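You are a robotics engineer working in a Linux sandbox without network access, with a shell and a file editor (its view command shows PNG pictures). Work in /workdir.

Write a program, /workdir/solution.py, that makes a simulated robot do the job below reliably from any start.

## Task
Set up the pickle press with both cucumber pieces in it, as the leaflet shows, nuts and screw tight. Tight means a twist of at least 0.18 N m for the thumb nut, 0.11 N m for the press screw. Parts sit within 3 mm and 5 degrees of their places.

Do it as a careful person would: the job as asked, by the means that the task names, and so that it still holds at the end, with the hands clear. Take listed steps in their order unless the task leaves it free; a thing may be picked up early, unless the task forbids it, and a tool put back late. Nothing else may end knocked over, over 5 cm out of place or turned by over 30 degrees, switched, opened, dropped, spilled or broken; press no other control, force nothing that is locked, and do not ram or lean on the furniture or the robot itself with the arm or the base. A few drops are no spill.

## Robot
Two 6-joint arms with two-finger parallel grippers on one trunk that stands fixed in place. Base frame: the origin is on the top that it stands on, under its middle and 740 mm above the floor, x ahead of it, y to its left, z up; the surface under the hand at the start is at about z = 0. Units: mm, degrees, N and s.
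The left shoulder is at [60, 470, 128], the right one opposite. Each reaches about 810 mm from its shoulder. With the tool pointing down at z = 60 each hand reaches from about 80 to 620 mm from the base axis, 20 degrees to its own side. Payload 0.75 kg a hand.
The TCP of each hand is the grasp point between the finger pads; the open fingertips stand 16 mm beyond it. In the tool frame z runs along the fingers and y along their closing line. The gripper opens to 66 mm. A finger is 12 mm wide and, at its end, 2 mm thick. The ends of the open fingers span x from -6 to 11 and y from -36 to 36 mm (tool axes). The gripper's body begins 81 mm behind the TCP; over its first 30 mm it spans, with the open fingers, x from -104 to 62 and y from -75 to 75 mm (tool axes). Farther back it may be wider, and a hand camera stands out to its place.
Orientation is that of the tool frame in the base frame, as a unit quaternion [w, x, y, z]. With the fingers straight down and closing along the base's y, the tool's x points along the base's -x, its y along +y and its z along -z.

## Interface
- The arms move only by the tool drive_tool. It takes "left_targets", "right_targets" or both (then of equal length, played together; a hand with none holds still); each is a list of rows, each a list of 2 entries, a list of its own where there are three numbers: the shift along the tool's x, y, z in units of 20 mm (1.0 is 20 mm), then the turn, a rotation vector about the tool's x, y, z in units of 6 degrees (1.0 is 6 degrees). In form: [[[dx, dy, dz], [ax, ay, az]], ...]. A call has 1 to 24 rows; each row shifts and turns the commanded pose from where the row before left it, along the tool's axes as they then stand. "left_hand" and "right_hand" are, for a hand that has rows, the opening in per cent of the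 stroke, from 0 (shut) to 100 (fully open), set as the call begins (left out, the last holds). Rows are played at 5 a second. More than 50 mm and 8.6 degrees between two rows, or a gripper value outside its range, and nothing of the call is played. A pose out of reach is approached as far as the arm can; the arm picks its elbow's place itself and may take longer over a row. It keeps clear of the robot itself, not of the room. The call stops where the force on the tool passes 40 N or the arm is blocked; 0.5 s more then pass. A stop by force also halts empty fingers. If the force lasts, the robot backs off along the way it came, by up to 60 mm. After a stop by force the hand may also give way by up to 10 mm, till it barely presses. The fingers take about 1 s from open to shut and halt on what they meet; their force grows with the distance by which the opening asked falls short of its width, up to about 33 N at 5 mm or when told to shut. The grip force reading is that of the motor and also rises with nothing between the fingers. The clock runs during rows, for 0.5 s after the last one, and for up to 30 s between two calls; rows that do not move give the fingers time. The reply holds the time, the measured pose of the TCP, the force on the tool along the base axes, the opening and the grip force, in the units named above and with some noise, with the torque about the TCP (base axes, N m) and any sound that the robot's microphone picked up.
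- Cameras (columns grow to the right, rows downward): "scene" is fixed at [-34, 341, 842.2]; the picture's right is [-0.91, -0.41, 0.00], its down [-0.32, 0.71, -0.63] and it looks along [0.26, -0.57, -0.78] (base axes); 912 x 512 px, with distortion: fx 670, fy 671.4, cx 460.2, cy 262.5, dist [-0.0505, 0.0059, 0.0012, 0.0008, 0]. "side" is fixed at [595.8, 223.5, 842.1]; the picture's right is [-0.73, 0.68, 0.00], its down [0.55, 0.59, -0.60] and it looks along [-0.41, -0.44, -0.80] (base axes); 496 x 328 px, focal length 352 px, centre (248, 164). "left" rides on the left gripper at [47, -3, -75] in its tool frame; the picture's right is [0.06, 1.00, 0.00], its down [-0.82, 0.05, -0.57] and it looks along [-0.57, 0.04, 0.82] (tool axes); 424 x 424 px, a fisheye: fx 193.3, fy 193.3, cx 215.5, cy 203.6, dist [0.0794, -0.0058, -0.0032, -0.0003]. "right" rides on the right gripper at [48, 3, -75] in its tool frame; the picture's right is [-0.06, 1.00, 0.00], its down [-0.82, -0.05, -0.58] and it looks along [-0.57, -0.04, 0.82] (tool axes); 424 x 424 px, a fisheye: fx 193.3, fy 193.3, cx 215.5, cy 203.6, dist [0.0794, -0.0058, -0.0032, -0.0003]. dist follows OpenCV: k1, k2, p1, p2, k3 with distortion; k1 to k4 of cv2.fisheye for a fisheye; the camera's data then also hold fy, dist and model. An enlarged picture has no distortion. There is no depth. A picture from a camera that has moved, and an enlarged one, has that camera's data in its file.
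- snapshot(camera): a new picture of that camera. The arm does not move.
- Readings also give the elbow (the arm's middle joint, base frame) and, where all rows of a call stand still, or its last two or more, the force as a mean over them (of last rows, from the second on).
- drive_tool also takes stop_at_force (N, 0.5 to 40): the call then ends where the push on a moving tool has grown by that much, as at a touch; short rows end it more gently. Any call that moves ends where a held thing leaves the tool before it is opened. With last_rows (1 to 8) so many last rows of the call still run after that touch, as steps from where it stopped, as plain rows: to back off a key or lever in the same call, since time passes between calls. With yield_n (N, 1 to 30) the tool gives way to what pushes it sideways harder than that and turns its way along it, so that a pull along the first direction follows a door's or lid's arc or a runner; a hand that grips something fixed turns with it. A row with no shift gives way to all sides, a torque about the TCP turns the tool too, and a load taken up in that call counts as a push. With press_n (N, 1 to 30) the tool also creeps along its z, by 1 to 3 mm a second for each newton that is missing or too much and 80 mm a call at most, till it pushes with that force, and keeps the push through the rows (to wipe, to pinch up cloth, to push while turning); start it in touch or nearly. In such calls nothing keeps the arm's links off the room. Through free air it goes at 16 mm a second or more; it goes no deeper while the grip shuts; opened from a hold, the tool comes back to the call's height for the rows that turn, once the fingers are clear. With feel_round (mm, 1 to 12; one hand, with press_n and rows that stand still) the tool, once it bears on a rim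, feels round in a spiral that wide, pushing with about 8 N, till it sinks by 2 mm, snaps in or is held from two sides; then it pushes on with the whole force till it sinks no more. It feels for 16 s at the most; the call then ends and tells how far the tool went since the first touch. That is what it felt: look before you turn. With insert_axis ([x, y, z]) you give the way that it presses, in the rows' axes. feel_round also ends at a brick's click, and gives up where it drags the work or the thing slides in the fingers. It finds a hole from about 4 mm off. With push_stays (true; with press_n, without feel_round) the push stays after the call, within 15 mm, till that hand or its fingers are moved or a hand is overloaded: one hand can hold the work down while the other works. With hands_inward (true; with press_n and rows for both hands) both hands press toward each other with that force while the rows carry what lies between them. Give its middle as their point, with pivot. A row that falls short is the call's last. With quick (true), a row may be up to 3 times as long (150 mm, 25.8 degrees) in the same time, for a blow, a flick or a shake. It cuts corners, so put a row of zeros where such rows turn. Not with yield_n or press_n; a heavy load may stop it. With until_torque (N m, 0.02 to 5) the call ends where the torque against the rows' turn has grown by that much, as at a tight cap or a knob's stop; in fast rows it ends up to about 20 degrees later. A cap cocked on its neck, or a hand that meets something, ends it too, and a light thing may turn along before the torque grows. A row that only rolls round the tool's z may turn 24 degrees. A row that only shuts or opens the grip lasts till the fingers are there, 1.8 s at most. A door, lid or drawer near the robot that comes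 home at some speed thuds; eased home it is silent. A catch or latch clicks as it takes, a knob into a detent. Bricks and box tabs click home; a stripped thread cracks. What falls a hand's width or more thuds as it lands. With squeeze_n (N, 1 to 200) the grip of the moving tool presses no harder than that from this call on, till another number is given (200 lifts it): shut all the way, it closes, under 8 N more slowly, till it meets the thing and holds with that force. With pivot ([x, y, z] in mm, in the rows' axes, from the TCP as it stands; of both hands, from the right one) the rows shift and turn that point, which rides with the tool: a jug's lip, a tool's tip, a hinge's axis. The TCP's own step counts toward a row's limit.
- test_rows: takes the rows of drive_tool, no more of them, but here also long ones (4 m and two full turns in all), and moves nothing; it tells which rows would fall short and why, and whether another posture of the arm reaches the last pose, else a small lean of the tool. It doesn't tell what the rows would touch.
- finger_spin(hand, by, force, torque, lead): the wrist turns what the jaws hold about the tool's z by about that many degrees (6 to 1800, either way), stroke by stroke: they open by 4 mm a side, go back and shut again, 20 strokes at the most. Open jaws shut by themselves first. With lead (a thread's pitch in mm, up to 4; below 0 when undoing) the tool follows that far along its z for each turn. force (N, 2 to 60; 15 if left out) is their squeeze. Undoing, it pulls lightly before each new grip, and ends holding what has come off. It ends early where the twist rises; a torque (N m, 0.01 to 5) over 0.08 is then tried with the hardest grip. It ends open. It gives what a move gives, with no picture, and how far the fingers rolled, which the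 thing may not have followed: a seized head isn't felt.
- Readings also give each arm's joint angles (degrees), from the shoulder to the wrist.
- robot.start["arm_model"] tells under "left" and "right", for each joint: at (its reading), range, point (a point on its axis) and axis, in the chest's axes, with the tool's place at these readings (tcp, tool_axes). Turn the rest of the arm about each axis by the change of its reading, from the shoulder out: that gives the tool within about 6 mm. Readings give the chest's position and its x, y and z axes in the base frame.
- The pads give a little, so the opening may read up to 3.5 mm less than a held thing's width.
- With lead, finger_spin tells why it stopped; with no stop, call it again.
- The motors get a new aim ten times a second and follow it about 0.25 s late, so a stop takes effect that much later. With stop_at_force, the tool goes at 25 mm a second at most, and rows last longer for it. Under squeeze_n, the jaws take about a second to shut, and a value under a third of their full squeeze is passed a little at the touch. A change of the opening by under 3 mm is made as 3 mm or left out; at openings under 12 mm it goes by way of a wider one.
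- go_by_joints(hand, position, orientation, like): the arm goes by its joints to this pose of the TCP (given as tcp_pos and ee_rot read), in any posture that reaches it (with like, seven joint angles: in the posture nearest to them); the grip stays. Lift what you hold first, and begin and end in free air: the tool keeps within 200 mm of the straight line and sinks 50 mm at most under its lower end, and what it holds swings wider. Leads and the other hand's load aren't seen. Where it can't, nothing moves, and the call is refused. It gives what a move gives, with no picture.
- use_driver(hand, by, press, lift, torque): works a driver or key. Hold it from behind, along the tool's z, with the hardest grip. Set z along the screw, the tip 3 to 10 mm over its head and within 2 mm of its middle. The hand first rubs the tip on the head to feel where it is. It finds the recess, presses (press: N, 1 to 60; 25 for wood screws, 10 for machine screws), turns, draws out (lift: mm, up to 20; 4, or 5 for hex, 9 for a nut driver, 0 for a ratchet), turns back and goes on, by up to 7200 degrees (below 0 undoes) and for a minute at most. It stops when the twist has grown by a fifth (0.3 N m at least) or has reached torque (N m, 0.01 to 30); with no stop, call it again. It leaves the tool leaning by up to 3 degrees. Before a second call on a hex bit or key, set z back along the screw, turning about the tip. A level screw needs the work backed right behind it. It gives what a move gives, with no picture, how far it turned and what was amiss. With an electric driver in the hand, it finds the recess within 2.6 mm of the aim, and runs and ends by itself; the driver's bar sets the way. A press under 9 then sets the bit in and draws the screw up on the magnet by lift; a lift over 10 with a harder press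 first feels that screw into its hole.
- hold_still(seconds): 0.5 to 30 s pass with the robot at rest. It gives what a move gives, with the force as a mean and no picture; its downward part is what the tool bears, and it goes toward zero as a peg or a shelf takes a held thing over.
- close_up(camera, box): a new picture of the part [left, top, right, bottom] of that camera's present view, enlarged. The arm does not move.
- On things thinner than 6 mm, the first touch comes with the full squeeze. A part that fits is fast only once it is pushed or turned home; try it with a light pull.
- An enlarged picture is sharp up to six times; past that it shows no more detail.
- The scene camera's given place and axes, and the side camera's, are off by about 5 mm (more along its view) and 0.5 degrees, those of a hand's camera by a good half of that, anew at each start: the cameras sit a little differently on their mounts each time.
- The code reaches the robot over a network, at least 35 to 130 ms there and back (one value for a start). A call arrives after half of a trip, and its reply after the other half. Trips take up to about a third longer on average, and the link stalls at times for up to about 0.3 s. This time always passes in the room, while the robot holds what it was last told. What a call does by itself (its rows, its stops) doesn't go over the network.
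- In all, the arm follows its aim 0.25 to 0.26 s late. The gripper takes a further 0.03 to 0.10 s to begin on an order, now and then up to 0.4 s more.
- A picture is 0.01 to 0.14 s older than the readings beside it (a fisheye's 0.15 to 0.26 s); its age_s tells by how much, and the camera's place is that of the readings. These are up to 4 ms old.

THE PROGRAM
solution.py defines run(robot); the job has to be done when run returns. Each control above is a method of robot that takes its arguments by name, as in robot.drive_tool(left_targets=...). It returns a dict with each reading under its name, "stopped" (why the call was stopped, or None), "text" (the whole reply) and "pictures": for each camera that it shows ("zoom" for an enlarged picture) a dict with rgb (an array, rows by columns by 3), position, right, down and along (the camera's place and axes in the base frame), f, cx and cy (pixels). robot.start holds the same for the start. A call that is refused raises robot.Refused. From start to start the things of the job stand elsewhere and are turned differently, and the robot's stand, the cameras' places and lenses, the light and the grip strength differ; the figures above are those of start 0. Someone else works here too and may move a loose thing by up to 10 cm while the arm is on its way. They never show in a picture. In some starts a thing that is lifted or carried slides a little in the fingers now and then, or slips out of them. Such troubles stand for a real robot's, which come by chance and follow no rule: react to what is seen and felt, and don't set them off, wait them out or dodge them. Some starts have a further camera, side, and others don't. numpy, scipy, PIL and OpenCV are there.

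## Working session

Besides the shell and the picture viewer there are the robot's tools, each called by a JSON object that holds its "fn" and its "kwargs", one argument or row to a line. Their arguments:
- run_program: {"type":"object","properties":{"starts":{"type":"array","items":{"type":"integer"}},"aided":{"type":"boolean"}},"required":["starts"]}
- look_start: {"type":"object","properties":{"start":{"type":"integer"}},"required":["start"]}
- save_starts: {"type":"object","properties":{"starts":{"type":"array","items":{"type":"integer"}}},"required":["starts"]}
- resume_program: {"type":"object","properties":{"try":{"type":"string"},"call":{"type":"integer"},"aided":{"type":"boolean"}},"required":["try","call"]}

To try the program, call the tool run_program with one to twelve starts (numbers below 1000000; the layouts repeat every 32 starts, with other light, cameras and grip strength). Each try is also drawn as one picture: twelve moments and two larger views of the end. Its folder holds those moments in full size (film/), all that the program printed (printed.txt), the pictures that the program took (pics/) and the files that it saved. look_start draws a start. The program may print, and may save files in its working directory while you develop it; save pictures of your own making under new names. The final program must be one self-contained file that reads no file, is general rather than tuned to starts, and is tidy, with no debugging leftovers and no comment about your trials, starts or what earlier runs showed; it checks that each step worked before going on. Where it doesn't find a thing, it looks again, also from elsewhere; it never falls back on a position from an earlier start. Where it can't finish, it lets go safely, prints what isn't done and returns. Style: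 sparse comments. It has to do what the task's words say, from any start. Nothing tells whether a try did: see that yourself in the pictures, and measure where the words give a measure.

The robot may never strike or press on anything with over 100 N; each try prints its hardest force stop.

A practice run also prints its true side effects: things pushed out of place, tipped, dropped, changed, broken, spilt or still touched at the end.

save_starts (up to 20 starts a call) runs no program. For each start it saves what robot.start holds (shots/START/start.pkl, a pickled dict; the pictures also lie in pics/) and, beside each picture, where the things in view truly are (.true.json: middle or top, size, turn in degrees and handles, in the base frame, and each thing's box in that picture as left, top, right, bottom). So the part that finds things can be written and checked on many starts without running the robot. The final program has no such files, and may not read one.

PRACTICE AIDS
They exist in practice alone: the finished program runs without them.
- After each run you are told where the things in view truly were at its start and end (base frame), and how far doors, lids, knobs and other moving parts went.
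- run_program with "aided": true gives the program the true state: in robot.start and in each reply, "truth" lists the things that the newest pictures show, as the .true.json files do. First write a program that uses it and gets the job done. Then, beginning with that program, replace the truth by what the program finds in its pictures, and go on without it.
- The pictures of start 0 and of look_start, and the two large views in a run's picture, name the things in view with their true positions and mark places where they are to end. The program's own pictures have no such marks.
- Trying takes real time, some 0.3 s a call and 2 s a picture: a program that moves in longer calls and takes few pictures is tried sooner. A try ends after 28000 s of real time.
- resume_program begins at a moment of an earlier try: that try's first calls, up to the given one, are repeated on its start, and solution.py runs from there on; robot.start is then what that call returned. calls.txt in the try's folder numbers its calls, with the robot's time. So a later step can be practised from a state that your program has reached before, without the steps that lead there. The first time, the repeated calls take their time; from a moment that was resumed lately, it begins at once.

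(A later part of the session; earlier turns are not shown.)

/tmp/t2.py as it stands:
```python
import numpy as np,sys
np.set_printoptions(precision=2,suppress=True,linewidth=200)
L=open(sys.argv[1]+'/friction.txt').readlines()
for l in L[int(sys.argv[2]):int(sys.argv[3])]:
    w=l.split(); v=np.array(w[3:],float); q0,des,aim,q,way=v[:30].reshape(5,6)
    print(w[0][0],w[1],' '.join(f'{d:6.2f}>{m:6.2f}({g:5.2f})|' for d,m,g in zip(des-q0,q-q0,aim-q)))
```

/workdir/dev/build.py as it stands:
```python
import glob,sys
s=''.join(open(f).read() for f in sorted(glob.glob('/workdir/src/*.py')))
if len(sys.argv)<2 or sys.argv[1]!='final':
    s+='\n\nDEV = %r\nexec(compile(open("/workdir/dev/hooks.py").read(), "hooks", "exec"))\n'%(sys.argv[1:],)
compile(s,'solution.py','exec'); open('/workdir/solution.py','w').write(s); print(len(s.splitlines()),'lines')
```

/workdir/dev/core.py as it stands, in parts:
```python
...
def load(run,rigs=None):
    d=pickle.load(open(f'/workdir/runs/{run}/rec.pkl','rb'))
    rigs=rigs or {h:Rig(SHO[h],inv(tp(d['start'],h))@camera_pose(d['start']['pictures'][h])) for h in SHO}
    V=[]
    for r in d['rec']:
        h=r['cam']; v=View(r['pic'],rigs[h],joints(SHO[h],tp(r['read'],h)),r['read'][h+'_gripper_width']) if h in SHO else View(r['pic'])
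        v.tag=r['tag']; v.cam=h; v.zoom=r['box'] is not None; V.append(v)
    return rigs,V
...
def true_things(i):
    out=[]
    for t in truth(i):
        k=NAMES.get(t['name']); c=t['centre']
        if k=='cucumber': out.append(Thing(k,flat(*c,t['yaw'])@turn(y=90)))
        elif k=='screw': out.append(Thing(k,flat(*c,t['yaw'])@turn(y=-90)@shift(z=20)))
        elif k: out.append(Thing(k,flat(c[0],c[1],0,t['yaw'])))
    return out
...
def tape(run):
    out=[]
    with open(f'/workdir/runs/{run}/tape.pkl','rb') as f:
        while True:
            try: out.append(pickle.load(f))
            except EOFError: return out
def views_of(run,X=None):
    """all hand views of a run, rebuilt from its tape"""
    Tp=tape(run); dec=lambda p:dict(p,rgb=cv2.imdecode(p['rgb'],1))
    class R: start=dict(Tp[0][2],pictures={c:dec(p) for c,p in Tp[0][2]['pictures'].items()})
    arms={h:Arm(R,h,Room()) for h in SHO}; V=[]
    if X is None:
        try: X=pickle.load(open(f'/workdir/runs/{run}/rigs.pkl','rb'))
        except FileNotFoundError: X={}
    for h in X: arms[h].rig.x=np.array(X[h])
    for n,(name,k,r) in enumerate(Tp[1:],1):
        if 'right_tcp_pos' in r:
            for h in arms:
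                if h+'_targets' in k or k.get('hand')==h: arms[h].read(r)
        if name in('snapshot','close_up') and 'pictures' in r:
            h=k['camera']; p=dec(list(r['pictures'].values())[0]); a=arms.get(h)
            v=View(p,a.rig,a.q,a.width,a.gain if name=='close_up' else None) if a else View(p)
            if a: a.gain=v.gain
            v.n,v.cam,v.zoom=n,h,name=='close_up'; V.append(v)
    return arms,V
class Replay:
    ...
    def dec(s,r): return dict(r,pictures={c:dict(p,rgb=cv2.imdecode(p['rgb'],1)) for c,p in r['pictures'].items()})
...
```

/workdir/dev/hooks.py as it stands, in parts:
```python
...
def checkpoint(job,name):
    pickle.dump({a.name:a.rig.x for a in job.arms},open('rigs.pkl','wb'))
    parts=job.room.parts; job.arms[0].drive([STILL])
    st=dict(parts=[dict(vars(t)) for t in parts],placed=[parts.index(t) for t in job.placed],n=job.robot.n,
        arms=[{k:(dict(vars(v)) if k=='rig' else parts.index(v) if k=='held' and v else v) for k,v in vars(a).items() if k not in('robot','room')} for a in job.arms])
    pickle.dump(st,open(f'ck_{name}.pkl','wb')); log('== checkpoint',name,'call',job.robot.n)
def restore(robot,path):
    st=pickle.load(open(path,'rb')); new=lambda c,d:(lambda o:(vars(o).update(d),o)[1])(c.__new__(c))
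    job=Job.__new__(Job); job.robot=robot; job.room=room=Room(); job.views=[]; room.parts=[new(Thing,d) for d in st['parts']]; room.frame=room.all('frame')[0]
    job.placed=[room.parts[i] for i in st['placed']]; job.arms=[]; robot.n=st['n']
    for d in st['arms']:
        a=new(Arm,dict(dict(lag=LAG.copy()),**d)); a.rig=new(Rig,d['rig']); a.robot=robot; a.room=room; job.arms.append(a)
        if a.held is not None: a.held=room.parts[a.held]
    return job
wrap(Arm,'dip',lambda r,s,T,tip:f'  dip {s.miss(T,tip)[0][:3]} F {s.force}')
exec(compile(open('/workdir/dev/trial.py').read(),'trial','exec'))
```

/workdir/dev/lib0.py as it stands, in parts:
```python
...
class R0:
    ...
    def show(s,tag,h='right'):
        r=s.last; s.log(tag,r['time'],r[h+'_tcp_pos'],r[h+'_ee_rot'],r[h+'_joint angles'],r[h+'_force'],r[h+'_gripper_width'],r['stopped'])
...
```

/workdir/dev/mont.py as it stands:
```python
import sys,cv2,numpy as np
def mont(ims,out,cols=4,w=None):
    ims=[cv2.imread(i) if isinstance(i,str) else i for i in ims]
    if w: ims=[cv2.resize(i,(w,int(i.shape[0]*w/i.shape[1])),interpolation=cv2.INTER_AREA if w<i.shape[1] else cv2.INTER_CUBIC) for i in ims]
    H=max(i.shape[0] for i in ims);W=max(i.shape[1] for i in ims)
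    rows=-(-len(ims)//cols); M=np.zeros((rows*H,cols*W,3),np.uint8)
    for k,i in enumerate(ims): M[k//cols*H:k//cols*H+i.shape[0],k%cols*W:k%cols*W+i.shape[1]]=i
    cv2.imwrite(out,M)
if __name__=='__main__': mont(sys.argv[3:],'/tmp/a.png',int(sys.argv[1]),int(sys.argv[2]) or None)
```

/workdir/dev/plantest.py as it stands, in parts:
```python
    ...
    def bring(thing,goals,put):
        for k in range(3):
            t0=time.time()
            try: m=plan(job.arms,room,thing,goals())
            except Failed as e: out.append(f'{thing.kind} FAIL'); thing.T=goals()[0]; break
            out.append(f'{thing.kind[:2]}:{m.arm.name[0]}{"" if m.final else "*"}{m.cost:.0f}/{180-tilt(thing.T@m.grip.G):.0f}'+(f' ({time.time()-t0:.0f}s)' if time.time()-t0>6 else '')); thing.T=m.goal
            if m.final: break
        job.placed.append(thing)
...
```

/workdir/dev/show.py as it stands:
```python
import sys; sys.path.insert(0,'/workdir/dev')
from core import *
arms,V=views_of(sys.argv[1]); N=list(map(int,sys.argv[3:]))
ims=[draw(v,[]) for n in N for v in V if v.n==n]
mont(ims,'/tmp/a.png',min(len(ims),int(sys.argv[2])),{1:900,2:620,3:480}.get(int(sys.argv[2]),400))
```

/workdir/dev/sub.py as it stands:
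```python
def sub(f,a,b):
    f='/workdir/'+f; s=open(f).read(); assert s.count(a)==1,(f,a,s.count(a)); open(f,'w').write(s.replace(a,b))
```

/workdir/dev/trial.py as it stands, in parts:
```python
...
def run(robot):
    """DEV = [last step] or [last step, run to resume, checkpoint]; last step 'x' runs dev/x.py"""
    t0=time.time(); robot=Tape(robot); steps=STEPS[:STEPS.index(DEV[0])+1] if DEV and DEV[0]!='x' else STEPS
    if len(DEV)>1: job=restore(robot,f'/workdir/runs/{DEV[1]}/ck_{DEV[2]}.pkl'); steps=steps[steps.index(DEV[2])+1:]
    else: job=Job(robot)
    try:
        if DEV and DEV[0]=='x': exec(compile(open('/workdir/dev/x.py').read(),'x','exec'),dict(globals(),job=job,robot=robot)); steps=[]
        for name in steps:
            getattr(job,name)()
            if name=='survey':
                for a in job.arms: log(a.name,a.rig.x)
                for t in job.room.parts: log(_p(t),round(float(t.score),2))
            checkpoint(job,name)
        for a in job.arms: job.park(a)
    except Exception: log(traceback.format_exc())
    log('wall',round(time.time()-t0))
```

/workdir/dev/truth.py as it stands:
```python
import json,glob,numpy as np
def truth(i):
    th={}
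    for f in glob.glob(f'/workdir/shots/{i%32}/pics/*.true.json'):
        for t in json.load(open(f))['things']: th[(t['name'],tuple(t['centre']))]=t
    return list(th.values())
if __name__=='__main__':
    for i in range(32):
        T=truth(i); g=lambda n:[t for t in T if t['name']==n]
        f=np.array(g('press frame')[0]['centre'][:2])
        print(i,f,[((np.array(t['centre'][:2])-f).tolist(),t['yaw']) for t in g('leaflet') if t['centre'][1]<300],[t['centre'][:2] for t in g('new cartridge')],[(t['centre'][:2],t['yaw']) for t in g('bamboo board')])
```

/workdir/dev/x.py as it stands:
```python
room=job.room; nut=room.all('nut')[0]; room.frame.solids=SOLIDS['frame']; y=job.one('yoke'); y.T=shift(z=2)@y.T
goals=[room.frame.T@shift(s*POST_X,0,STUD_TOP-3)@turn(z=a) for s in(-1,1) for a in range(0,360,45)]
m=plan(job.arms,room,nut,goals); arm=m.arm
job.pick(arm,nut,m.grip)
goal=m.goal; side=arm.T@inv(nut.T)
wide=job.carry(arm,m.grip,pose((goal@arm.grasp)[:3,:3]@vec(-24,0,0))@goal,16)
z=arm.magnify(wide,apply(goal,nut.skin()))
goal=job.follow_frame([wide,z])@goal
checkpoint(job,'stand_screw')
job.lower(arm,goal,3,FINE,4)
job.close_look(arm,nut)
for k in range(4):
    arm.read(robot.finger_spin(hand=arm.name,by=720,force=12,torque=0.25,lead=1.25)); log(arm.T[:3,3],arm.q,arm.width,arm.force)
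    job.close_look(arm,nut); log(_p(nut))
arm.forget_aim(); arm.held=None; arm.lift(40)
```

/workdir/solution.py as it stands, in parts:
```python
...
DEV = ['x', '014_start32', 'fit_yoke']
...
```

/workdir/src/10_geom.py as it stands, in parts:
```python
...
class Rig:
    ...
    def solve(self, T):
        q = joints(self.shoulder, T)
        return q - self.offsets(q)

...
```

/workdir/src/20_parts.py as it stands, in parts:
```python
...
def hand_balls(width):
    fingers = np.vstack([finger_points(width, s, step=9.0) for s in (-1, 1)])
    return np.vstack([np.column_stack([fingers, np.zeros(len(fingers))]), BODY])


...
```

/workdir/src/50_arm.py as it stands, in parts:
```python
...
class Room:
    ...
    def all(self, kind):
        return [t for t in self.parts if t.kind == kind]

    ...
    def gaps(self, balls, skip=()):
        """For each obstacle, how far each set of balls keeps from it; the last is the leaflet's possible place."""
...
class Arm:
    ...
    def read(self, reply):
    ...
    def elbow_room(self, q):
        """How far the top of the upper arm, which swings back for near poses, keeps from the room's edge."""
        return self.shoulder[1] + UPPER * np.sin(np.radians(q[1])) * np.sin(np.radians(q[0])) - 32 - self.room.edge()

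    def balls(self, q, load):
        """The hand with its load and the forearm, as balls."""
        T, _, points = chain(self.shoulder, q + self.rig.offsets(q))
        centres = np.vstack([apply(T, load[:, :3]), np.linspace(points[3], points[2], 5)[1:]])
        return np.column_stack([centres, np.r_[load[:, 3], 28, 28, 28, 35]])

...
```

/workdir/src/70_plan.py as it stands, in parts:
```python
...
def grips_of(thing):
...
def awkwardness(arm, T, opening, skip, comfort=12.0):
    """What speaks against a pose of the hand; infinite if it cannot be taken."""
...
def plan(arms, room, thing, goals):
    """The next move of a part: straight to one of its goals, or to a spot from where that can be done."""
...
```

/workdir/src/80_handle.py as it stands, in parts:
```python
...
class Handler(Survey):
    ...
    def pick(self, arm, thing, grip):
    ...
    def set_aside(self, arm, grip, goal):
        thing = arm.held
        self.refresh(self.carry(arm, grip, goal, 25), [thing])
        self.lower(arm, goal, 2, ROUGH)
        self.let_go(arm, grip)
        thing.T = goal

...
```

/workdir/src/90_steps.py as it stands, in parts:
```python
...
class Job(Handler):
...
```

View /tmp/a.png

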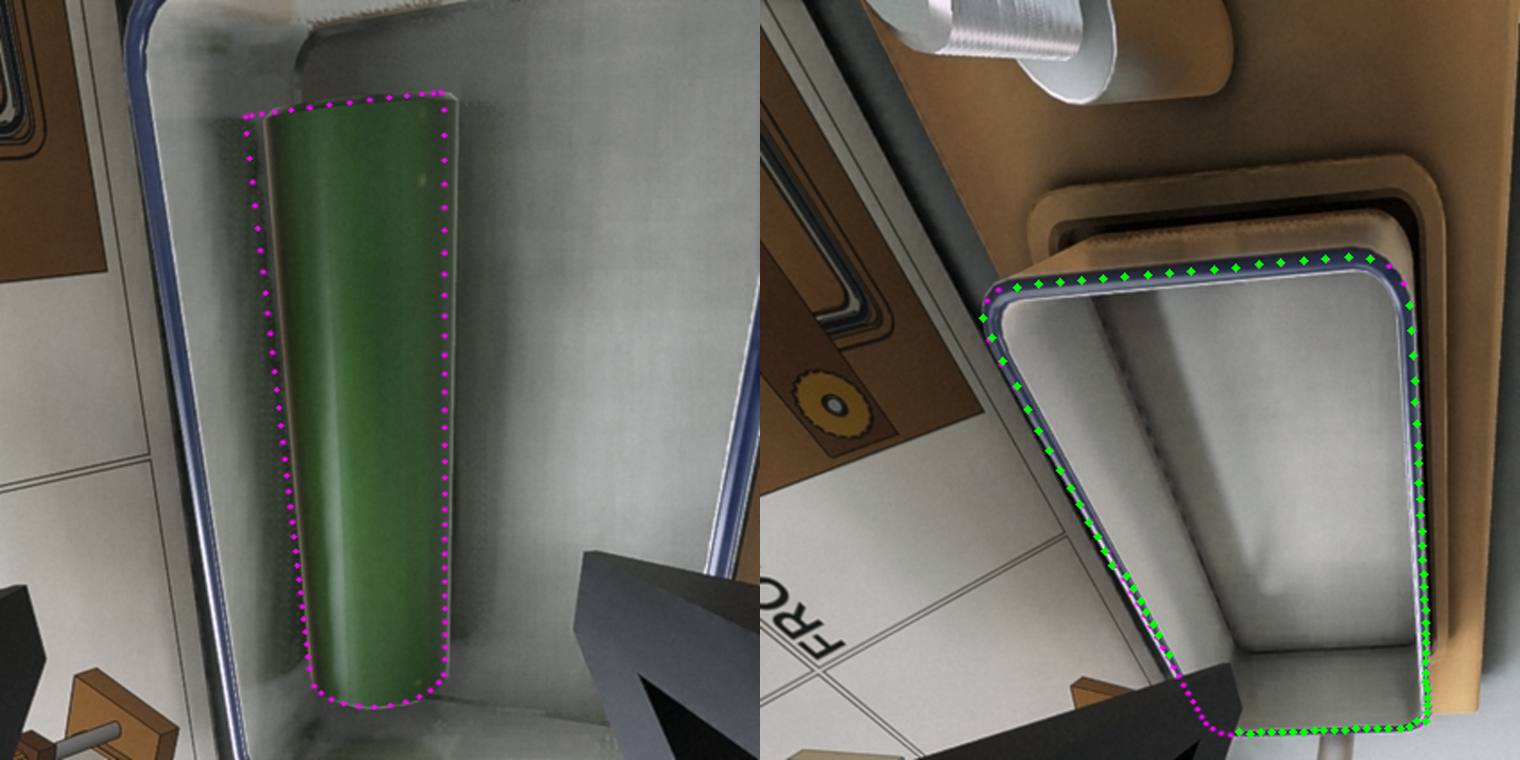

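```bash
cd /workdir && python3 - <<'E'
import sys; sys.path.insert(0,'/workdir/dev')
from sub import sub
sub('dev/hooks.py',"    return job\n","    pickle.dump({a.name:a.rig.x for a in job.arms},open('rigs.pkl','wb')); open('base.txt','w').write(f'{DEV[1]} {robot.n}')\n    return job\n")
sub('dev/core.py',"""    class R: start=dict(Tp[0][2],pictures={c:dec(p) for c,p in Tp[0][2]['pictures'].items()})
""","""    import os; root,n0=run,0
    while os.path.exists(f'/workdir/runs/{root}/base.txt'):
        root,n=open(f'/workdir/runs/{root}/base.txt').read().split(); n0=n0 or int(n)
    s0=pickle.load(open(f'/workdir/runs/{root}/tape.pkl','rb'))[2]
    class R: start=dict(s0,pictures={c:dec(p) for c,p in s0['pictures'].items()})
""")
sub('dev/core.py',"    for n,(name,k,r) in enumerate(Tp[1:],1):\n","    for h in arms: arms[h].read(Tp[0][2])\n    for n,(name,k,r) in enumerate([x for x in Tp[1:] if 'refused' not in x[2]],1+n0):\n")
sub('dev/show.py',"N=list(map(int,sys.argv[3:]))","N=list(map(int,sys.argv[3:])) or [v.n for v in V if v.zoom][-12:]; print(N)")
sub('dev/x.py',"nut=room.all('nut')[0]","nut=room.all('nut')[1]")
sub('dev/x.py',"arm=m.arm\n","arm=m.arm; assert m.final\n")
sub('dev/x.py',"checkpoint(job,'stand_screw')\n","checkpoint(job,'tighten_nuts')\n")
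E
rm /tmp/a.png; python3 dev/build.py x 014_start32 fit_yoke
```

```text
1436 lines
```

{"fn": "resume_program", "kwargs": {
  "try": "014_start32",
  "call": 171,
  "aided": true
}}

```text
start 32: the program ran to its end; ended at 268 s after 0 calls; force stops 0; side effects: none; picture: runs/016_start32/film.png
truly, at the start (base frame, mm): enamel dish middle [412.0, 57.0, 25.0], turned 92.0 degrees; cucumber piece middle [198.0, -188.0, 15.0], turned -81.0 degrees; cucumber piece middle [219.0, -11.0, 21.0], turned -105.0 degrees; drop lid middle [370.0, -448.0, 15.0], turned 161.0 degrees; yoke bar middle [269.0, -195.0, 8.0], turned -83.0 degrees; thumb nut middle [164.0, -303.0, 8.0], turned -12.0 degrees; thumb nut middle [147.0, -366.0, 8.0], turned 79.0 degrees; press screw middle [388.0, -335.0, 21.0], turned -5.0 degrees; lock knob middle [355.0, 420.0, 159.0], turned -90.0 degrees; filter housing middle [355.0, 420.0, 87.0], turned 90.0 degrees; stained cartridge middle [355.0, 420.0, 70.0], turned 90.0 degrees; leaflet middle [614.0, 450.0, 133.0], turned -90.0 degrees; screw stand middle [300.0, -348.0, 11.0], turned -90.0 degrees; steel tray middle [335.0, 610.0, 14.0], turned -90.0 degrees; new cartridge middle [335.0, 250.0, 38.0], turned 90.0 degrees; press frame middle [395.0, -170.0, 62.0], turned -90.0 degrees
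truly, at the end (base frame, mm): enamel dish middle [394.0, -169.0, 47.0], turned 90.0 degrees; drop lid middle [395.0, -170.0, 71.0], turned -90.0 degrees; yoke bar middle [395.0, -170.0, 100.0], turned -90.0 degrees; thumb nut middle [164.0, -303.0, 8.0], turned -12.0 degrees; thumb nut middle [147.0, -366.0, 8.0], turned 79.0 degrees; press screw middle [388.0, -335.0, 21.0], turned -5.0 degrees; lock knob middle [355.0, 420.0, 159.0], turned -90.0 degrees; press frame middle [395.0, -170.0, 62.0], turned -90.0 degrees; sealing collar middle [355.0, 420.0, 116.0], turned -90.0 degrees; leaflet middle [582.0, -160.0, 133.0], turned -92.0 degrees; filter housing middle [355.0, 420.0, 87.0], turned 90.0 degrees; stained cartridge middle [355.0, 420.0, 70.0], turned 90.0 degrees; screw stand middle [300.0, -348.0, 11.0], turned -90.0 degrees; new cartridge middle [335.0, 250.0, 38.0], turned 90.0 degrees; bamboo board middle [189.0, -3.0, 5.0], turned -105.0 degrees; steel tray middle [335.0, 610.0, 14.0], turned -90.0 degrees
```

```bash
cd /workdir && cat runs/016_start32/log.txt | head -3; cat > /tmp/t5.py <<'E'
import sys; sys.path.insert(0,'/workdir/dev')
from core import *
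class R: start=pickle.load(open(f'/workdir/shots/0/start.pkl','rb'))
job=Job(R); room=job.room; room.parts=true_things(0); room.frame=room.all('frame')[0]
a=job.arms[0]
for nut in room.all('nut'):
  for g in grips_of(nut)[:18:3]:
    T=nut.T@g.G; q=a.rig.solve(T); print(nut.p,q,a.elbow_room(q),awkwardness(a,T,g.opening,[nut]),room.gaps(a.balls(q,hand_balls(46)),[nut]).round())
E
python3 /tmp/t5.py
```

```text
[   0.0] PLAN nut [ 160.97 -303.01    0.11] right final=False cost 18.4 lean 16 G [ 1.65  2.86 21.98] goal [ 180. -275.    0.]
[   0.0] Traceback (most recent call last):
  File "trial", line 8, in run
[ 164. -303.    0.] [ 58.09 -14.05 149.26  -0.    44.79  70.09] -1.8297961961723104 inf [298.  34. 186. 147.  76.  21. 125. 197.  97. 126. 234.  42. 604.  45. 250.]
[ 164. -303.    0.] [ 58.09 -14.05 149.26  -0.    44.79  10.09] -1.8297961961723104 inf [271.  54. 182. 149.  68.  32. 144. 193.  74. 128. 223.  60. 603.  45. 267.]
[ 164. -303.    0.] [ 58.09 -14.05 149.26   0.    44.79 -49.91] -1.8297961961723104 inf [305.  39. 179. 150.  65.  29. 144. 193.  74. 126. 198.  46. 579.  45. 262.]
[ 164. -303.    0.] [  58.09  -14.05  149.26    0.     44.79 -109.91] -1.8297961961723104 inf [298.  34. 186. 155.  77.  21. 144. 197.  88. 132. 228.  43. 604.  45. 271.]
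[ 164. -303.    0.] [  58.09  -14.05  149.26    0.     44.79 -169.91] -1.8297961961723104 inf [303.  53. 201. 149.  68.  36. 144. 208.  74. 128. 223.  22. 618.  45. 264.]
[ 164. -303.    0.] [ 58.09 -14.05 149.26  -0.    44.79 130.09] -1.8297961961723104 inf [305.  40. 200. 150.  65.  33. 144. 208.  73. 126. 231.  46. 615.  45. 265.]
[ 147. -366.    0.] [ 50.09 -27.96 159.87   0.    48.08 -28.91] -47.87052927429045 inf [335. 100. 228. 141.  95.  46. 156. 239.  88. 156. 258.  -2. 640. -10. 279.]
[ 147. -366.    0.] [ 50.09 -27.96 159.87   0.    48.08 -88.91] -47.870529274290334 inf [354.  92. 255. 147.  95.  21. 161. 262.  90. 156. 253. -13. 662. -10. 280.]
[ 147. -366.    0.] [  50.09  -27.96  159.87    0.     48.08 -148.91] -47.870529274290334 inf [375.  93. 255. 142. 106.  20. 160. 264.  99. 158. 268. -19. 665. -10. 286.]
[ 147. -366.    0.] [ 50.09 -27.96 159.87  -0.    48.08 151.09] -47.87052927429045 inf [368. 101. 256. 141.  95.  43. 156. 263.  89. 156. 288. -22. 676. -10. 278.]
[ 147. -366.    0.] [ 50.09 -27.96 159.87  -0.    48.08  91.09] -47.87052927429045 inf [354.  92. 255. 140.  94.  19. 161. 262.  90. 156. 285. -13. 679. -10. 279.]
[ 147. -366.    0.] [ 50.09 -27.96 159.87  -0.    48.08  31.09] -47.87052927429045 inf [348.  93. 255. 142. 109.  23. 139. 264. 103. 144. 268.  -7. 665. -10. 267.]
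```

```bash
cd /workdir && python3 - <<'E'
import sys; sys.path.insert(0,'/workdir/dev')
from sub import sub
sub('dev/x.py',"m=plan(job.arms,room,nut,goals); arm=m.arm; assert m.final\njob.pick(arm,nut,m.grip)\n","""while True:
    m=plan(job.arms,room,nut,goals); arm=m.arm
    job.pick(arm,nut,m.grip)
    if m.final: break
    job.set_aside(arm,m.grip,m.goal)
""")
sub('dev/x.py',"for k in range(4):","for k in range(3):")
E
python3 dev/build.py x 014_start32 fit_yoke
```

```text
1436 lines
```

{"fn": "resume_program", "kwargs": {
  "try": "014_start32",
  "call": 171,
  "aided": true
}}

```text
start 32: the program ran to its end; ended at 511 s after 54 calls; force stops 0; side effects: none; picture: runs/017_start32/film.png
truly, at the start (base frame, mm): enamel dish middle [412.0, 57.0, 25.0], turned 92.0 degrees; cucumber piece middle [198.0, -188.0, 15.0], turned -81.0 degrees; cucumber piece middle [219.0, -11.0, 21.0], turned -105.0 degrees; drop lid middle [370.0, -448.0, 15.0], turned 161.0 degrees; yoke bar middle [269.0, -195.0, 8.0], turned -83.0 degrees; thumb nut middle [164.0, -303.0, 8.0], turned -12.0 degrees; thumb nut middle [147.0, -366.0, 8.0], turned 79.0 degrees; press screw middle [388.0, -335.0, 21.0], turned -5.0 degrees; lock knob middle [355.0, 420.0, 159.0], turned -90.0 degrees; filter housing middle [355.0, 420.0, 87.0], turned 90.0 degrees; stained cartridge middle [355.0, 420.0, 70.0], turned 90.0 degrees; leaflet middle [614.0, 450.0, 133.0], turned -90.0 degrees; screw stand middle [300.0, -348.0, 11.0], turned -90.0 degrees; steel tray middle [335.0, 610.0, 14.0], turned -90.0 degrees; new cartridge middle [335.0, 250.0, 38.0], turned 90.0 degrees; press frame middle [395.0, -170.0, 62.0], turned -90.0 degrees
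truly, at the end (base frame, mm): enamel dish middle [402.0, -171.0, 47.0], turned 86.0 degrees; cucumber piece middle [377.0, -169.0, 41.0], turned -93.0 degrees; drop lid middle [401.0, -171.0, 71.0], turned -95.0 degrees; yoke bar middle [403.0, -173.0, 100.0], turned -94.0 degrees; thumb nut middle [462.0, -90.0, 30.0], turned -8.0 degrees; thumb nut middle [147.0, -366.0, 8.0], turned 79.0 degrees; press screw middle [388.0, -335.0, 21.0], turned -5.0 degrees; lock knob middle [355.0, 420.0, 159.0], turned -90.0 degrees; filter housing middle [355.0, 420.0, 87.0], turned 90.0 degrees; stained cartridge middle [355.0, 420.0, 70.0], turned 90.0 degrees; screw stand middle [300.0, -348.0, 11.0], turned -90.0 degrees; new cartridge middle [335.0, 250.0, 38.0], turned 90.0 degrees; steel tray middle [335.0, 610.0, 14.0], turned -90.0 degrees; press frame middle [403.0, -172.0, 62.0], turned -94.0 degrees; leaflet middle [614.0, 450.0, 133.0], turned -90.0 degrees; leaflet middle [582.0, -160.0, 133.0], turned -92.0 degrees
```

```bash
cd /workdir && tail -n +8 runs/017_start32/log.txt | cut -c1-400; python3 dev/show.py 017_start32 4 
```

```text
[ 288.5]   lower #186 [ 0.59  0.27  0.47 -1.35  0.87 -0.07] F [-3.1 -6.4 11.9]
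[ 291.4] PLAN nut [ 180. -275.    0.] right final=True cost 0.1 lean 0 G [-0. -0. 21.] goal [393.81 -80.71 120.62]
[ 294.3]   refit #191 True nut [ 180.28 -274.79    0.02] h7.9 t0.0 s0.90/86 TRUE [183.0, -276.0, 8.0] 5.0
[ 300.1]   settle [ 0.05  0.87 -0.04] -> [ 0.52  0.39  0.88  0.25 -0.1  -0.2 ] 2 True
[ 301.5]   picked #196 w 26.2 off [-0.86  0.03 -1.58 -0.08 -0.17  0.2 ]
[ 307.2]   refit #200 True nut [407.51 -54.93 130.17] h-0.3 t4.0 s0.96/65 TRUE [407.0, -56.0, 141.0] -5.0
[ 307.2]   inspect #200 w 26.2 off [-3.87  0.3   0.36  0.61 -4.28  0.2 ] nut [407.51 -54.93 130.17] h-0.3 t4.0 s0.96/65 TRUE [407.0, -56.0, 141.0] -5.0
[ 307.2]   refit #201 True frame [ 392.95 -171.12   -0.11] h89.7 t0.1 s1.00/156 TRUE [395.0, -170.0, 62.0] -90.0
[ 308.6] == checkpoint tighten_nuts call 202
[ 317.6]   settle [ 0.09 -5.35 10.65] -> [-0.69  0.08  1.05 -0.07  0.2   0.23] 6 False
[ 319.3]   dip [0.08 1.13 1.86] F [-1.3 -1.8  2.6]
[ 321.1]   lower #211 [-0.15 -0.65 -3.65 -0.05 -0.   -0.05] F [7.5 8.  1.2]
[ 387.2]   > finger_spin 214 | fingers rolled: 162.0 / strokes: 4
[ 387.2] [391.2  -87.91  88.9 ] [ 49.11  35.38  63.86   0.5   83.83 175.02] 65.9 [-0.1 -0.1  0.1]
[ 387.2] nut [388.29 -92.19  67.81] h176.9 t8.0 s0.96/65 TRUE [441.0, -86.0, 30.0] -2.0
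[ 454.0] STOPPED finger_spin the grip shut on nothing
[ 454.0]   > finger_spin 217 | fingers rolled: 2.0 / strokes: 2 / stopped: the grip shut on nothing
[ 454.0] [387.82 -84.12  89.68] [ 49.7   35.38  63.7    0.47  83.84 146.52] 31.6 [2.2 2.3 0.6]
[ 454.0] nut [386.86 -88.85  68.51] h-153.9 t7.4 s0.96/65 TRUE [442.0, -86.0, 30.0] -3.0
[ 503.4] STOPPED finger_spin the force on the tool changed by as much as was asked; the commanded pose is now the measured one
[ 503.4]   > finger_spin 220 | stopped: the force on the tool changed by as much as was asked; the commanded pose is now the measured one / fingers rolled: 6.0 / strokes: 1
[ 503.4] [387.55 -83.47 128.05] [ 49.64  34.09  58.56   0.8   89.84 123.82] 65.9 [-5.8 -6.  -2.5]
[ 503.4] nut [388.09 -87.67 106.76] h-131.1 t6.3 s0.96/65 TRUE [462.0, -90.0, 30.0] -8.0
[ 511.0] wall 233
[174, 184, 191, 200, 201, 213, 216, 219, 222]
```

View /tmp/a.png

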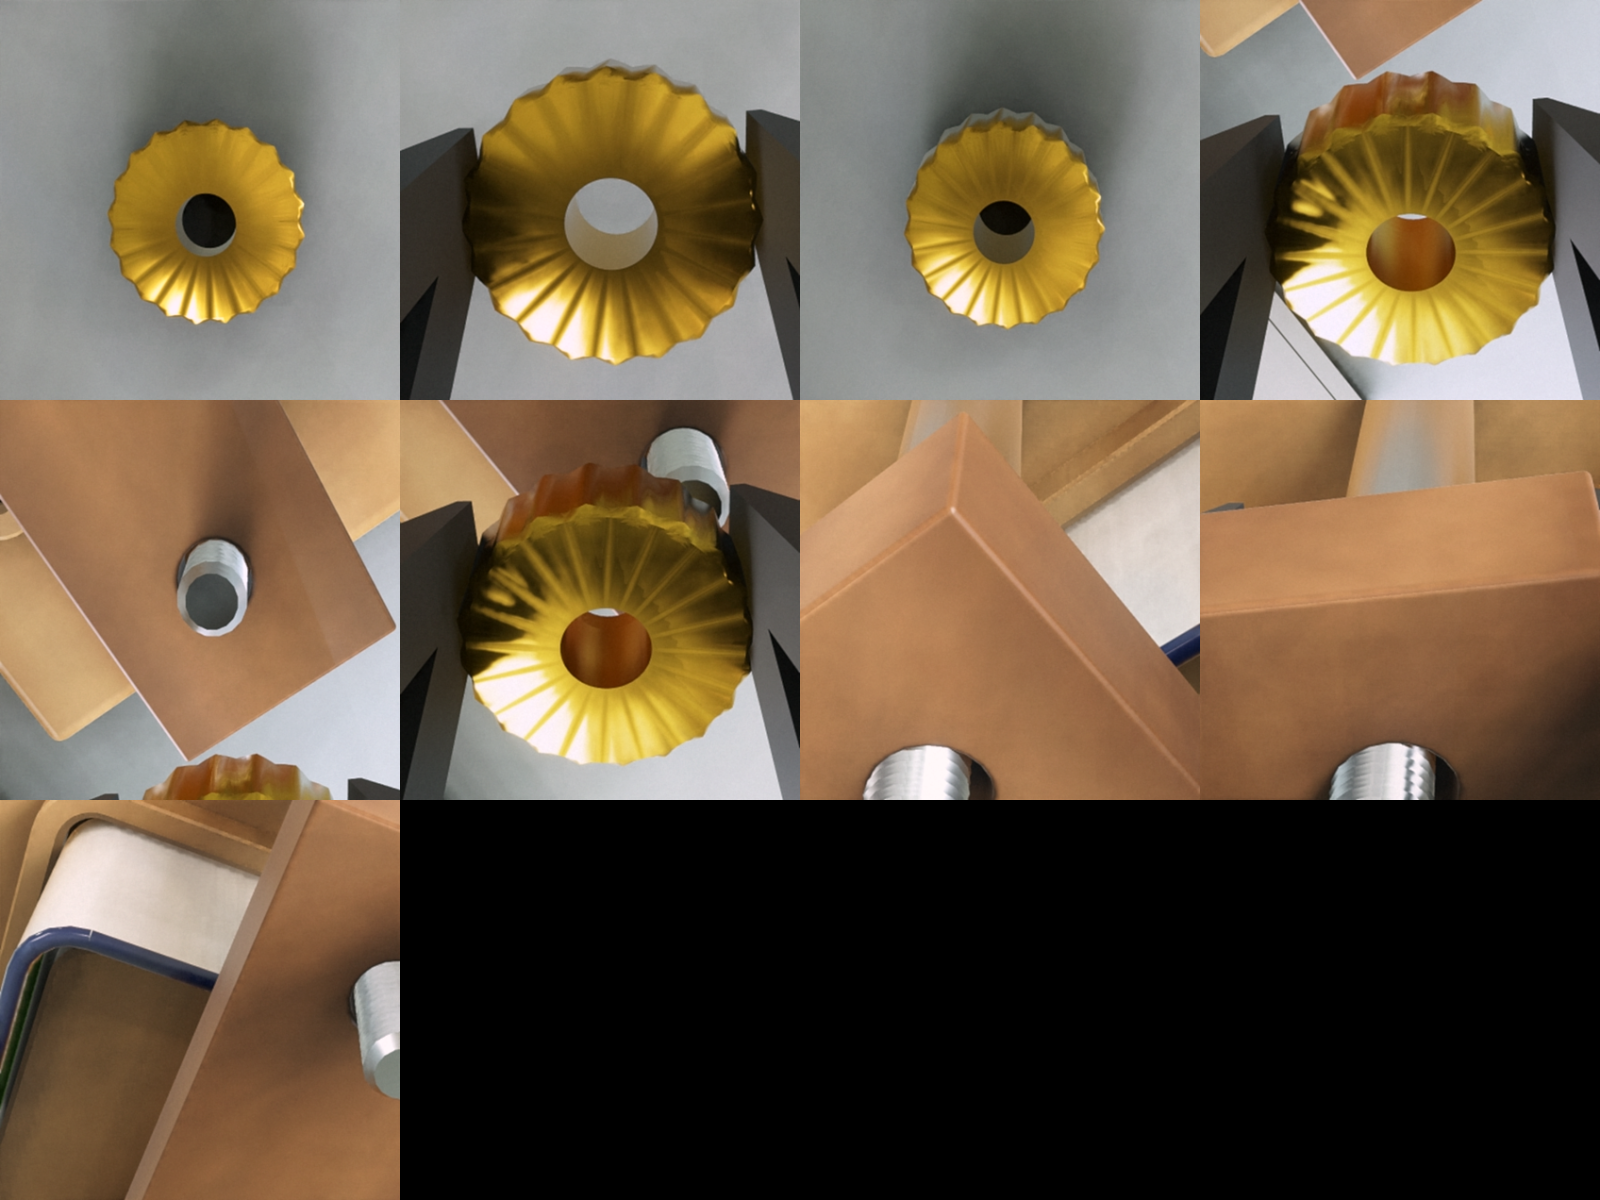

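```bash
cd /workdir && python3 /tmp/t2.py runs/017_start32 8 32; python3 - <<'E'
import sys; sys.path.insert(0,'/workdir/dev')
from core import *
print(pickle.load(open('/workdir/runs/017_start32/ck_tighten_nuts.pkl','rb'))['arms'][0]['lag'])
for n,(a,k,r) in enumerate(tape('017_start32'),171):
    if n in(198,202,203,214,220): print(n,a,{x:(y if 'targ' not in x else np.round(y,2).reshape(-1,6)[-8:]) for x,y in k.items()},'\n',r['right_tcp_pos'],r['right_joint angles'],r['text'] if n>210 else '')
E
```

```text
r 1  -0.17> -0.34( 0.03)|   3.49>  3.33( 0.05)|   0.58>  0.50( 0.49)|   0.16>  0.17( 0.04)|  -1.93> -1.83(-0.51)|  -0.60> -0.51(-0.25)|
r 0   0.16>  0.06( 0.23)|   2.99>  2.39( 0.62)|  -0.79> -0.76(-0.41)|   0.00>  0.01( 0.04)|   0.00>  0.10(-0.53)|   0.00> -0.16(-0.02)|
r 0   0.04>  0.07( 0.09)|  -3.60> -4.06(-1.83)|  -6.90> -7.10(-0.18)|   0.04> -0.01( 0.08)|  10.49> 10.28(-0.22)|  -0.02> -0.03(-0.17)|
r 1  -0.29> -0.14(-0.15)| -15.24>-15.93(-1.60)|  14.01> 13.93( 0.55)|   0.31>  0.29( 0.07)| -17.52>-17.34(-0.61)|  -0.15> -0.17(-0.16)|
r 1  -0.18> -0.13(-0.17)|   3.17>  3.18( 0.01)|   5.53>  5.49( 0.58)|   0.02>  0.11(-0.04)|  -8.11> -7.80(-0.78)|  -7.89> -7.90(-0.16)|
r 1  -0.05> -0.21( 0.02)|   2.87>  2.92(-0.04)|   1.47>  1.41( 0.63)|  -0.09> -0.00(-0.06)|  -4.62> -4.32(-0.85)|   0.01> -0.20( 0.03)|
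r 1   0.10>  0.12( 0.11)|   0.00>  0.17(-0.21)|   0.00>  0.03( 0.60)|   0.00> -0.01( 0.02)|  -0.21> -0.04(-0.79)|   0.00> -0.12(-0.00)|
r 1   0.00>  0.15(-0.04)|   0.00>  0.00(-0.22)|   0.00>  0.02( 0.58)|   0.00> -0.15( 0.16)|  -0.33> -0.21(-0.79)|   0.22>  0.28(-0.15)|
r 0   0.00> -0.03(-0.04)|  -2.09> -2.27(-1.56)|  -0.98> -1.25(-0.10)|   0.01>  0.12(-0.07)|   3.06>  3.01(-0.65)|  -0.01> -0.03(-0.07)|
r 1  -8.67> -8.58(-0.11)|  50.05> 50.68(-0.65)| -99.14>-99.43(-0.09)|   0.12>  0.20(-0.04)|  49.69> 49.42(-0.43)|  -0.55> -0.57(-0.08)|
r 1  -0.60> -0.36(-0.34)|  -4.48> -2.99(-3.23)|   8.30>  7.92( 1.00)|  -0.22>  0.13(-0.32)|   0.20> -0.51( 0.08)|  -0.60> -0.55(-0.15)|
r 1  -0.39> -0.37(-0.31)|  -1.83> -1.56(-3.21)|   1.18>  1.18( 0.81)|   0.00> -0.06(-0.00)|   0.00>  0.01(-0.46)|   0.00>  0.02(-0.13)|
r 1   0.00> -0.07(-0.23)|  -0.28> -0.25(-3.18)|   0.00>  0.12( 0.69)|   0.00> -0.02(-0.03)|   0.00>  0.11(-0.56)|   0.00> -0.04(-0.08)|
r 1   0.08>  0.22(-0.02)|   0.00> -0.07(-3.11)|  -0.26> -0.55( 0.14)|   0.00> -0.21( 0.17)|   0.00>  0.01(-0.49)|   0.00>  0.15(-0.26)|
r 1   0.00>  0.04(-0.05)|   0.00> -0.04(-3.07)|   0.30>  0.33( 0.77)|   0.00> -0.01( 0.02)|   0.00>  0.02(-0.51)|   0.44>  0.35(-0.05)|
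r 1  -0.08> -0.22(-0.16)|   0.00> -0.07(-3.00)|   0.00>  0.12( 0.65)|   0.00> -0.01( 0.03)|   0.00> -0.02(-0.47)|  -0.39> -0.21(-0.29)|
r 1   0.15>  0.14( 0.02)|   0.26>  0.37(-0.65)|  -0.20> -0.21( 0.10)|   0.00> -0.14( 0.15)|   0.00> -0.09(-0.40)|  -0.32> -0.11(-0.37)|
r 0   0.07> -0.03( 0.11)|   0.82>  0.96(-0.76)|   0.11>  0.24( 0.64)|   0.00>  0.05( 0.00)|   0.00>  0.08(-0.54)|   0.00> -0.19(-0.01)|
r 0   0.06>  0.03( 0.04)|  -0.94> -1.06(-3.05)|   1.62>  1.77( 0.63)|   0.05>  0.01( 0.08)|  -1.78> -1.77(-0.48)|  -0.01>  0.02(-0.22)|
r 0   0.00> -0.15( 0.06)|   0.18>  1.75(-2.19)|  -7.95> -9.38( 1.52)|   0.01>  0.13(-0.08)|   7.77>  8.83(-1.52)|   0.13>  0.12(-0.19)|
r 1 -30.74>-31.06( 0.12)| -54.91>-56.80(-1.28)|  48.39> 49.24(-0.08)|  -1.13> -1.06(-0.02)|   2.29>  2.06(-0.24)| -101.85>-102.12( 0.06)|
[[-0.09 -1.74 -0.15  0.03 -0.63 -0.1 ]
 [ 0.12 -0.53  0.62  0.03 -0.63 -0.1 ]]
198 drive_tool {'right_targets': array([[-1.4 , -0.58,  0.18,  0.  ,  0.01,  0.16],
       [-1.27, -0.58,  0.33, -0.  ,  0.01,  0.16],
       [-1.12, -0.59,  0.47, -0.  ,  0.01,  0.16],
       [-0.95, -0.59,  0.6 ,  0.  ,  0.01,  0.16],
       [ 0.  ,  0.  ,  0.  ,  0.  ,  0.  ,  0.  ],
       [ 0.  ,  0.  ,  0.  ,  0.  ,  0.  ,  0.  ],
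       [ 0.  ,  0.  ,  0.  ,  0.  ,  0.  ,  0.  ],
       [ 0.  ,  0.  ,  0.  ,  0.  ,  0.  ,  0.  ]])} 
 [405.5, -55.5, 153.1] [50.2, 40.7, 0.0, 42.3, 0.0, 96.7, -6.4] 
202 drive_tool {'right_targets': array([[0, 0, 0, 0, 0, 0]])} 
 [405.7, -55.4, 153.2] [50.2, 40.8, 0.0, 42.2, 0.0, 96.7, -6.4] 
203 drive_tool {'right_targets': array([[ 0.43, -0.01, -0.32, -0.01,  0.07, -0.01],
       [ 0.53, -0.06,  0.03, -0.02,  0.25,  0.  ],
       [ 0.53, -0.06,  0.04, -0.02,  0.25,  0.  ],
       [ 0.  ,  0.  ,  0.  ,  0.  ,  0.  ,  0.  ],
       [ 0.  ,  0.  ,  0.  ,  0.  ,  0.  ,  0.  ]])} 
 [392.8, -75.2, 140.3] [49.8, 37.8, 0.0, 50.1, 0.1, 96.2, -7.0] 
214 finger_spin {'hand': 'right', 'by': 720, 'force': 12, 'torque': 0.25, 'lead': 1.25} 
 [391.2, -84.8, 90.3] [49.1, 35.4, 0.0, 63.8, 0.5, 83.8, 175.0] time: 387.2
left_tcp_pos: [288.7, 390.4, 297.4]
left_ee_rot: [-0.004, -0.024, 0.999, -0.024]
left_force: [0.3, 0.1, 0.6]
left_mean force: [-0.14, 0.12, -0.1]
left_ft_torque: [0.01, -0.01, 0.0]
left_gripper_width: 66.0
left_finger_force: 0.0
left_joint angles: [17.0, -21.0, 0.0, 98.0, 2.8, 102.6, 20.2]
left_elbow: [10.0, 485.0, 428.9]
right_tcp_pos: [391.2, -84.8, 90.3]
right_ee_rot: [0.006, 0.891, 0.454, -0.026]
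right_force: [-0.1, -0.1, 0.1]
right_mean force: [-1.6, -1.32, -0.3]
right_ft_torque: [-0.11, 0.08, 0.02]
right_gripper_width: 65.9
right_finger_force: 0.0
right_joint angles: [49.1, 35.4, 0.0, 63.8, 0.5, 83.8, 175.0]
right_elbow: [206.0, -301.9, 338.0]
chest position: [-0.1, -0.2, 127.9]
chest axes: [[1.0, 0.0, 0.0], [0.0, 1.0, 0.0], [0.0, 0.0, 1.0]]
fingers rolled: 162.0
strokes: 4
220 finger_spin {'hand': 'right', 'by': 720, 'force': 12, 'torque': 0.25, 'lead': 1.25} 
 [387.4, -80.5, 129.5] [49.6, 34.1, 0.0, 58.5, 0.8, 89.8, 123.8] time: 503.4
left_tcp_pos: [288.7, 390.5, 297.4]
left_ee_rot: [-0.004, -0.024, 0.999, -0.024]
left_force: [0.0, 0.6, 0.5]
left_ft_torque: [-0.01, -0.01, 0.0]
left_gripper_width: 66.0
left_finger_force: 0.0
left_joint angles: [17.0, -21.0, 0.0, 98.0, 2.8, 102.6, 20.2]
left_elbow: [10.0, 485.0, 428.9]
right_tcp_pos: [387.4, -80.5, 129.5]
right_ee_rot: [-0.008, 0.603, 0.797, -0.021]
right_force: [-5.8, -6.0, -2.5]
right_ft_torque: [0.15, -0.05, 0.02]
right_gripper_width: 65.9
right_finger_force: 0.0
right_joint angles: [49.6, 34.1, 0.0, 58.5, 0.8, 89.8, 123.8]
right_elbow: [201.1, -303.9, 342.9]
chest position: [-0.1, -0.2, 127.9]
chest axes: [[1.0, 0.0, 0.0], [0.0, 1.0, 0.0], [0.0, 0.0, 1.0]]
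stopped: the force on the tool changed by as much as was asked; the commanded pose is now the measured one
fingers rolled: 6.0
strokes: 1
```

```bash
cd /workdir && cat > /tmp/t6.py <<'E'
import sys; sys.path.insert(0,'/workdir/dev')
from core import *
for run in sys.argv[1:]:
  for h in 'right','left':
    L=[l.split() for l in open(f'runs/{run}/friction.txt') if l.startswith(h)]
    A=np.array([l[1:] for l in L],float); A=A[A[:,0]==1]; q0,des,aim,q,way=A[:,2:32].reshape(-1,5,6).transpose(1,0,2)
    lag=aim-q; print(run,h,'pitch lag by time',np.array([x.mean() for x in np.array_split(lag[:,4],8)]))
    l1=300*np.sin(np.radians(q[:,1]))+60*np.cos(np.radians(q[:,1]))+300*np.sin(np.radians(q[:,1]+q[:,2])); l2=300*np.sin(np.radians(q[:,1]+q[:,2]))
    for j,lev in((1,l1-400),(2,l2-250),(0,l1-400)):
        for w in(-1,1):
            s=(way[:,j]==w)&(abs(q-q0)[:,j]>0.3)
            if s.sum()>4: c=np.polyfit(lev[s]/100,lag[s,j],1); print('  j',j,w,s.sum(),c,(lag[s,j]-np.polyval(c,lev[s]/100)).std().round(2),end=' |')
        print()
E
python3 /tmp/t6.py 011_start32 014_start32 014_start35 013_start35
```

```text
011_start32 right pitch lag by time [-0.23 -0.08 -0.11 -0.   -0.21 -0.1  -0.25 -0.28]
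  j 1 -1 27 [-0.55 -2.25] 0.21 |  j 1 1 48 [-0.32 -0.1 ] 0.16 |
  j 2 -1 21 [ 0.88 -1.03] 0.25 |  j 2 1 50 [-0.06  0.01] 0.24 |
  j 0 -1 14 [ 0.12 -0.22] 0.09 |  j 0 1 20 [0.02 0.03] 0.1 |
011_start32 left pitch lag by time [-0.12 -0.72 -0.07 -0.32 -0.41 -0.43 -0.37 -0.22]
  j 1 -1 9 [-0.5 -2.3] 0.17 |
  j 2 1 9 [-3.21  1.64] 0.23 |
  j 0 -1 8 [ 0.04 -0.19] 0.06 |
014_start32 right pitch lag by time [-0.23 -0.25 -0.2  -0.44 -0.34 -0.17 -0.54 -0.47]
  j 1 -1 14 [-0.49 -2.23] 0.19 |  j 1 1 32 [-0.28 -0.3 ] 0.16 |
  j 2 -1 14 [ 1.23 -0.84] 0.31 |  j 2 1 35 [0.07 0.28] 0.28 |
  j 0 -1 11 [ 0.09 -0.18] 0.1 |  j 0 1 17 [-0.03  0.12] 0.11 |
014_start32 left pitch lag by time [-0.06 -0.36 -0.   -0.1  -0.45 -0.18 -0.21  0.22]
  j 1 -1 9 [-0.5 -2.2] 0.11 |
  j 2 1 9 [-2.08  0.86] 0.22 |
  j 0 -1 8 [ 0.08 -0.17] 0.14 |
014_start35 right pitch lag by time [-0.47 -0.02 -0.05 -0.11  0.05 -0.03 -0.33 -0.09]
  j 1 -1 16 [-0.48 -2.2 ] 0.25 |  j 1 1 20 [-0.23 -0.19] 0.35 |
  j 2 -1 19 [-0.15 -0.79] 0.63 |  j 2 1 27 [0.42 0.02] 0.41 |
  j 0 -1 11 [-0.09 -0.13] 0.16 |  j 0 1 12 [-0.09  0.2 ] 0.1 |
014_start35 left pitch lag by time [-0.19 -0.07  0.05 -0.15  0.09 -0.25 -0.72 -0.42]
  j 1 -1 16 [-0.48 -2.11] 0.4 |  j 1 1 11 [-0.35 -0.37] 0.29 |
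  j 2 -1 9 [ 2.78 -1.72] 0.5 |  j 2 1 21 [-0.41  0.05] 0.58 |
  j 0 -1 12 [-0.02 -0.05] 0.14 |  j 0 1 9 [-0.08  0.23] 0.21 |
013_start35 right pitch lag by time [-0.48 -0.42 -0.27 -0.47 -0.28 -0.11  0.07  0.13]
  j 1 -1 11 [-0.61 -2.13] 0.25 |  j 1 1 6 [-0.45 -0.14] 0.14 |
  j 2 -1 6 [-2.88  0.46] 0.37 |  j 2 1 11 [-3.97  1.84] 0.35 |
  j 0 -1 8 [-0.05 -0.19] 0.13 |  j 0 1 9 [-0.06  0.17] 0.09 |
013_start35 left pitch lag by time [-0.55 -0.16 -0.23 -0.54 -0.39  0.81  0.05 -0.47]
  j 1 -1 19 [-0.6  -2.34] 0.42 |  j 1 1 19 [-0.04 -0.03] 0.32 |
  j 2 -1 15 [-13.48   5.14] 1.17 |  j 2 1 28 [-0.34  0.18] 0.69 |
  j 0 -1 14 [-0.03 -0.12] 0.1 |  j 0 1 16 [0.02 0.14] 0.12 |
```

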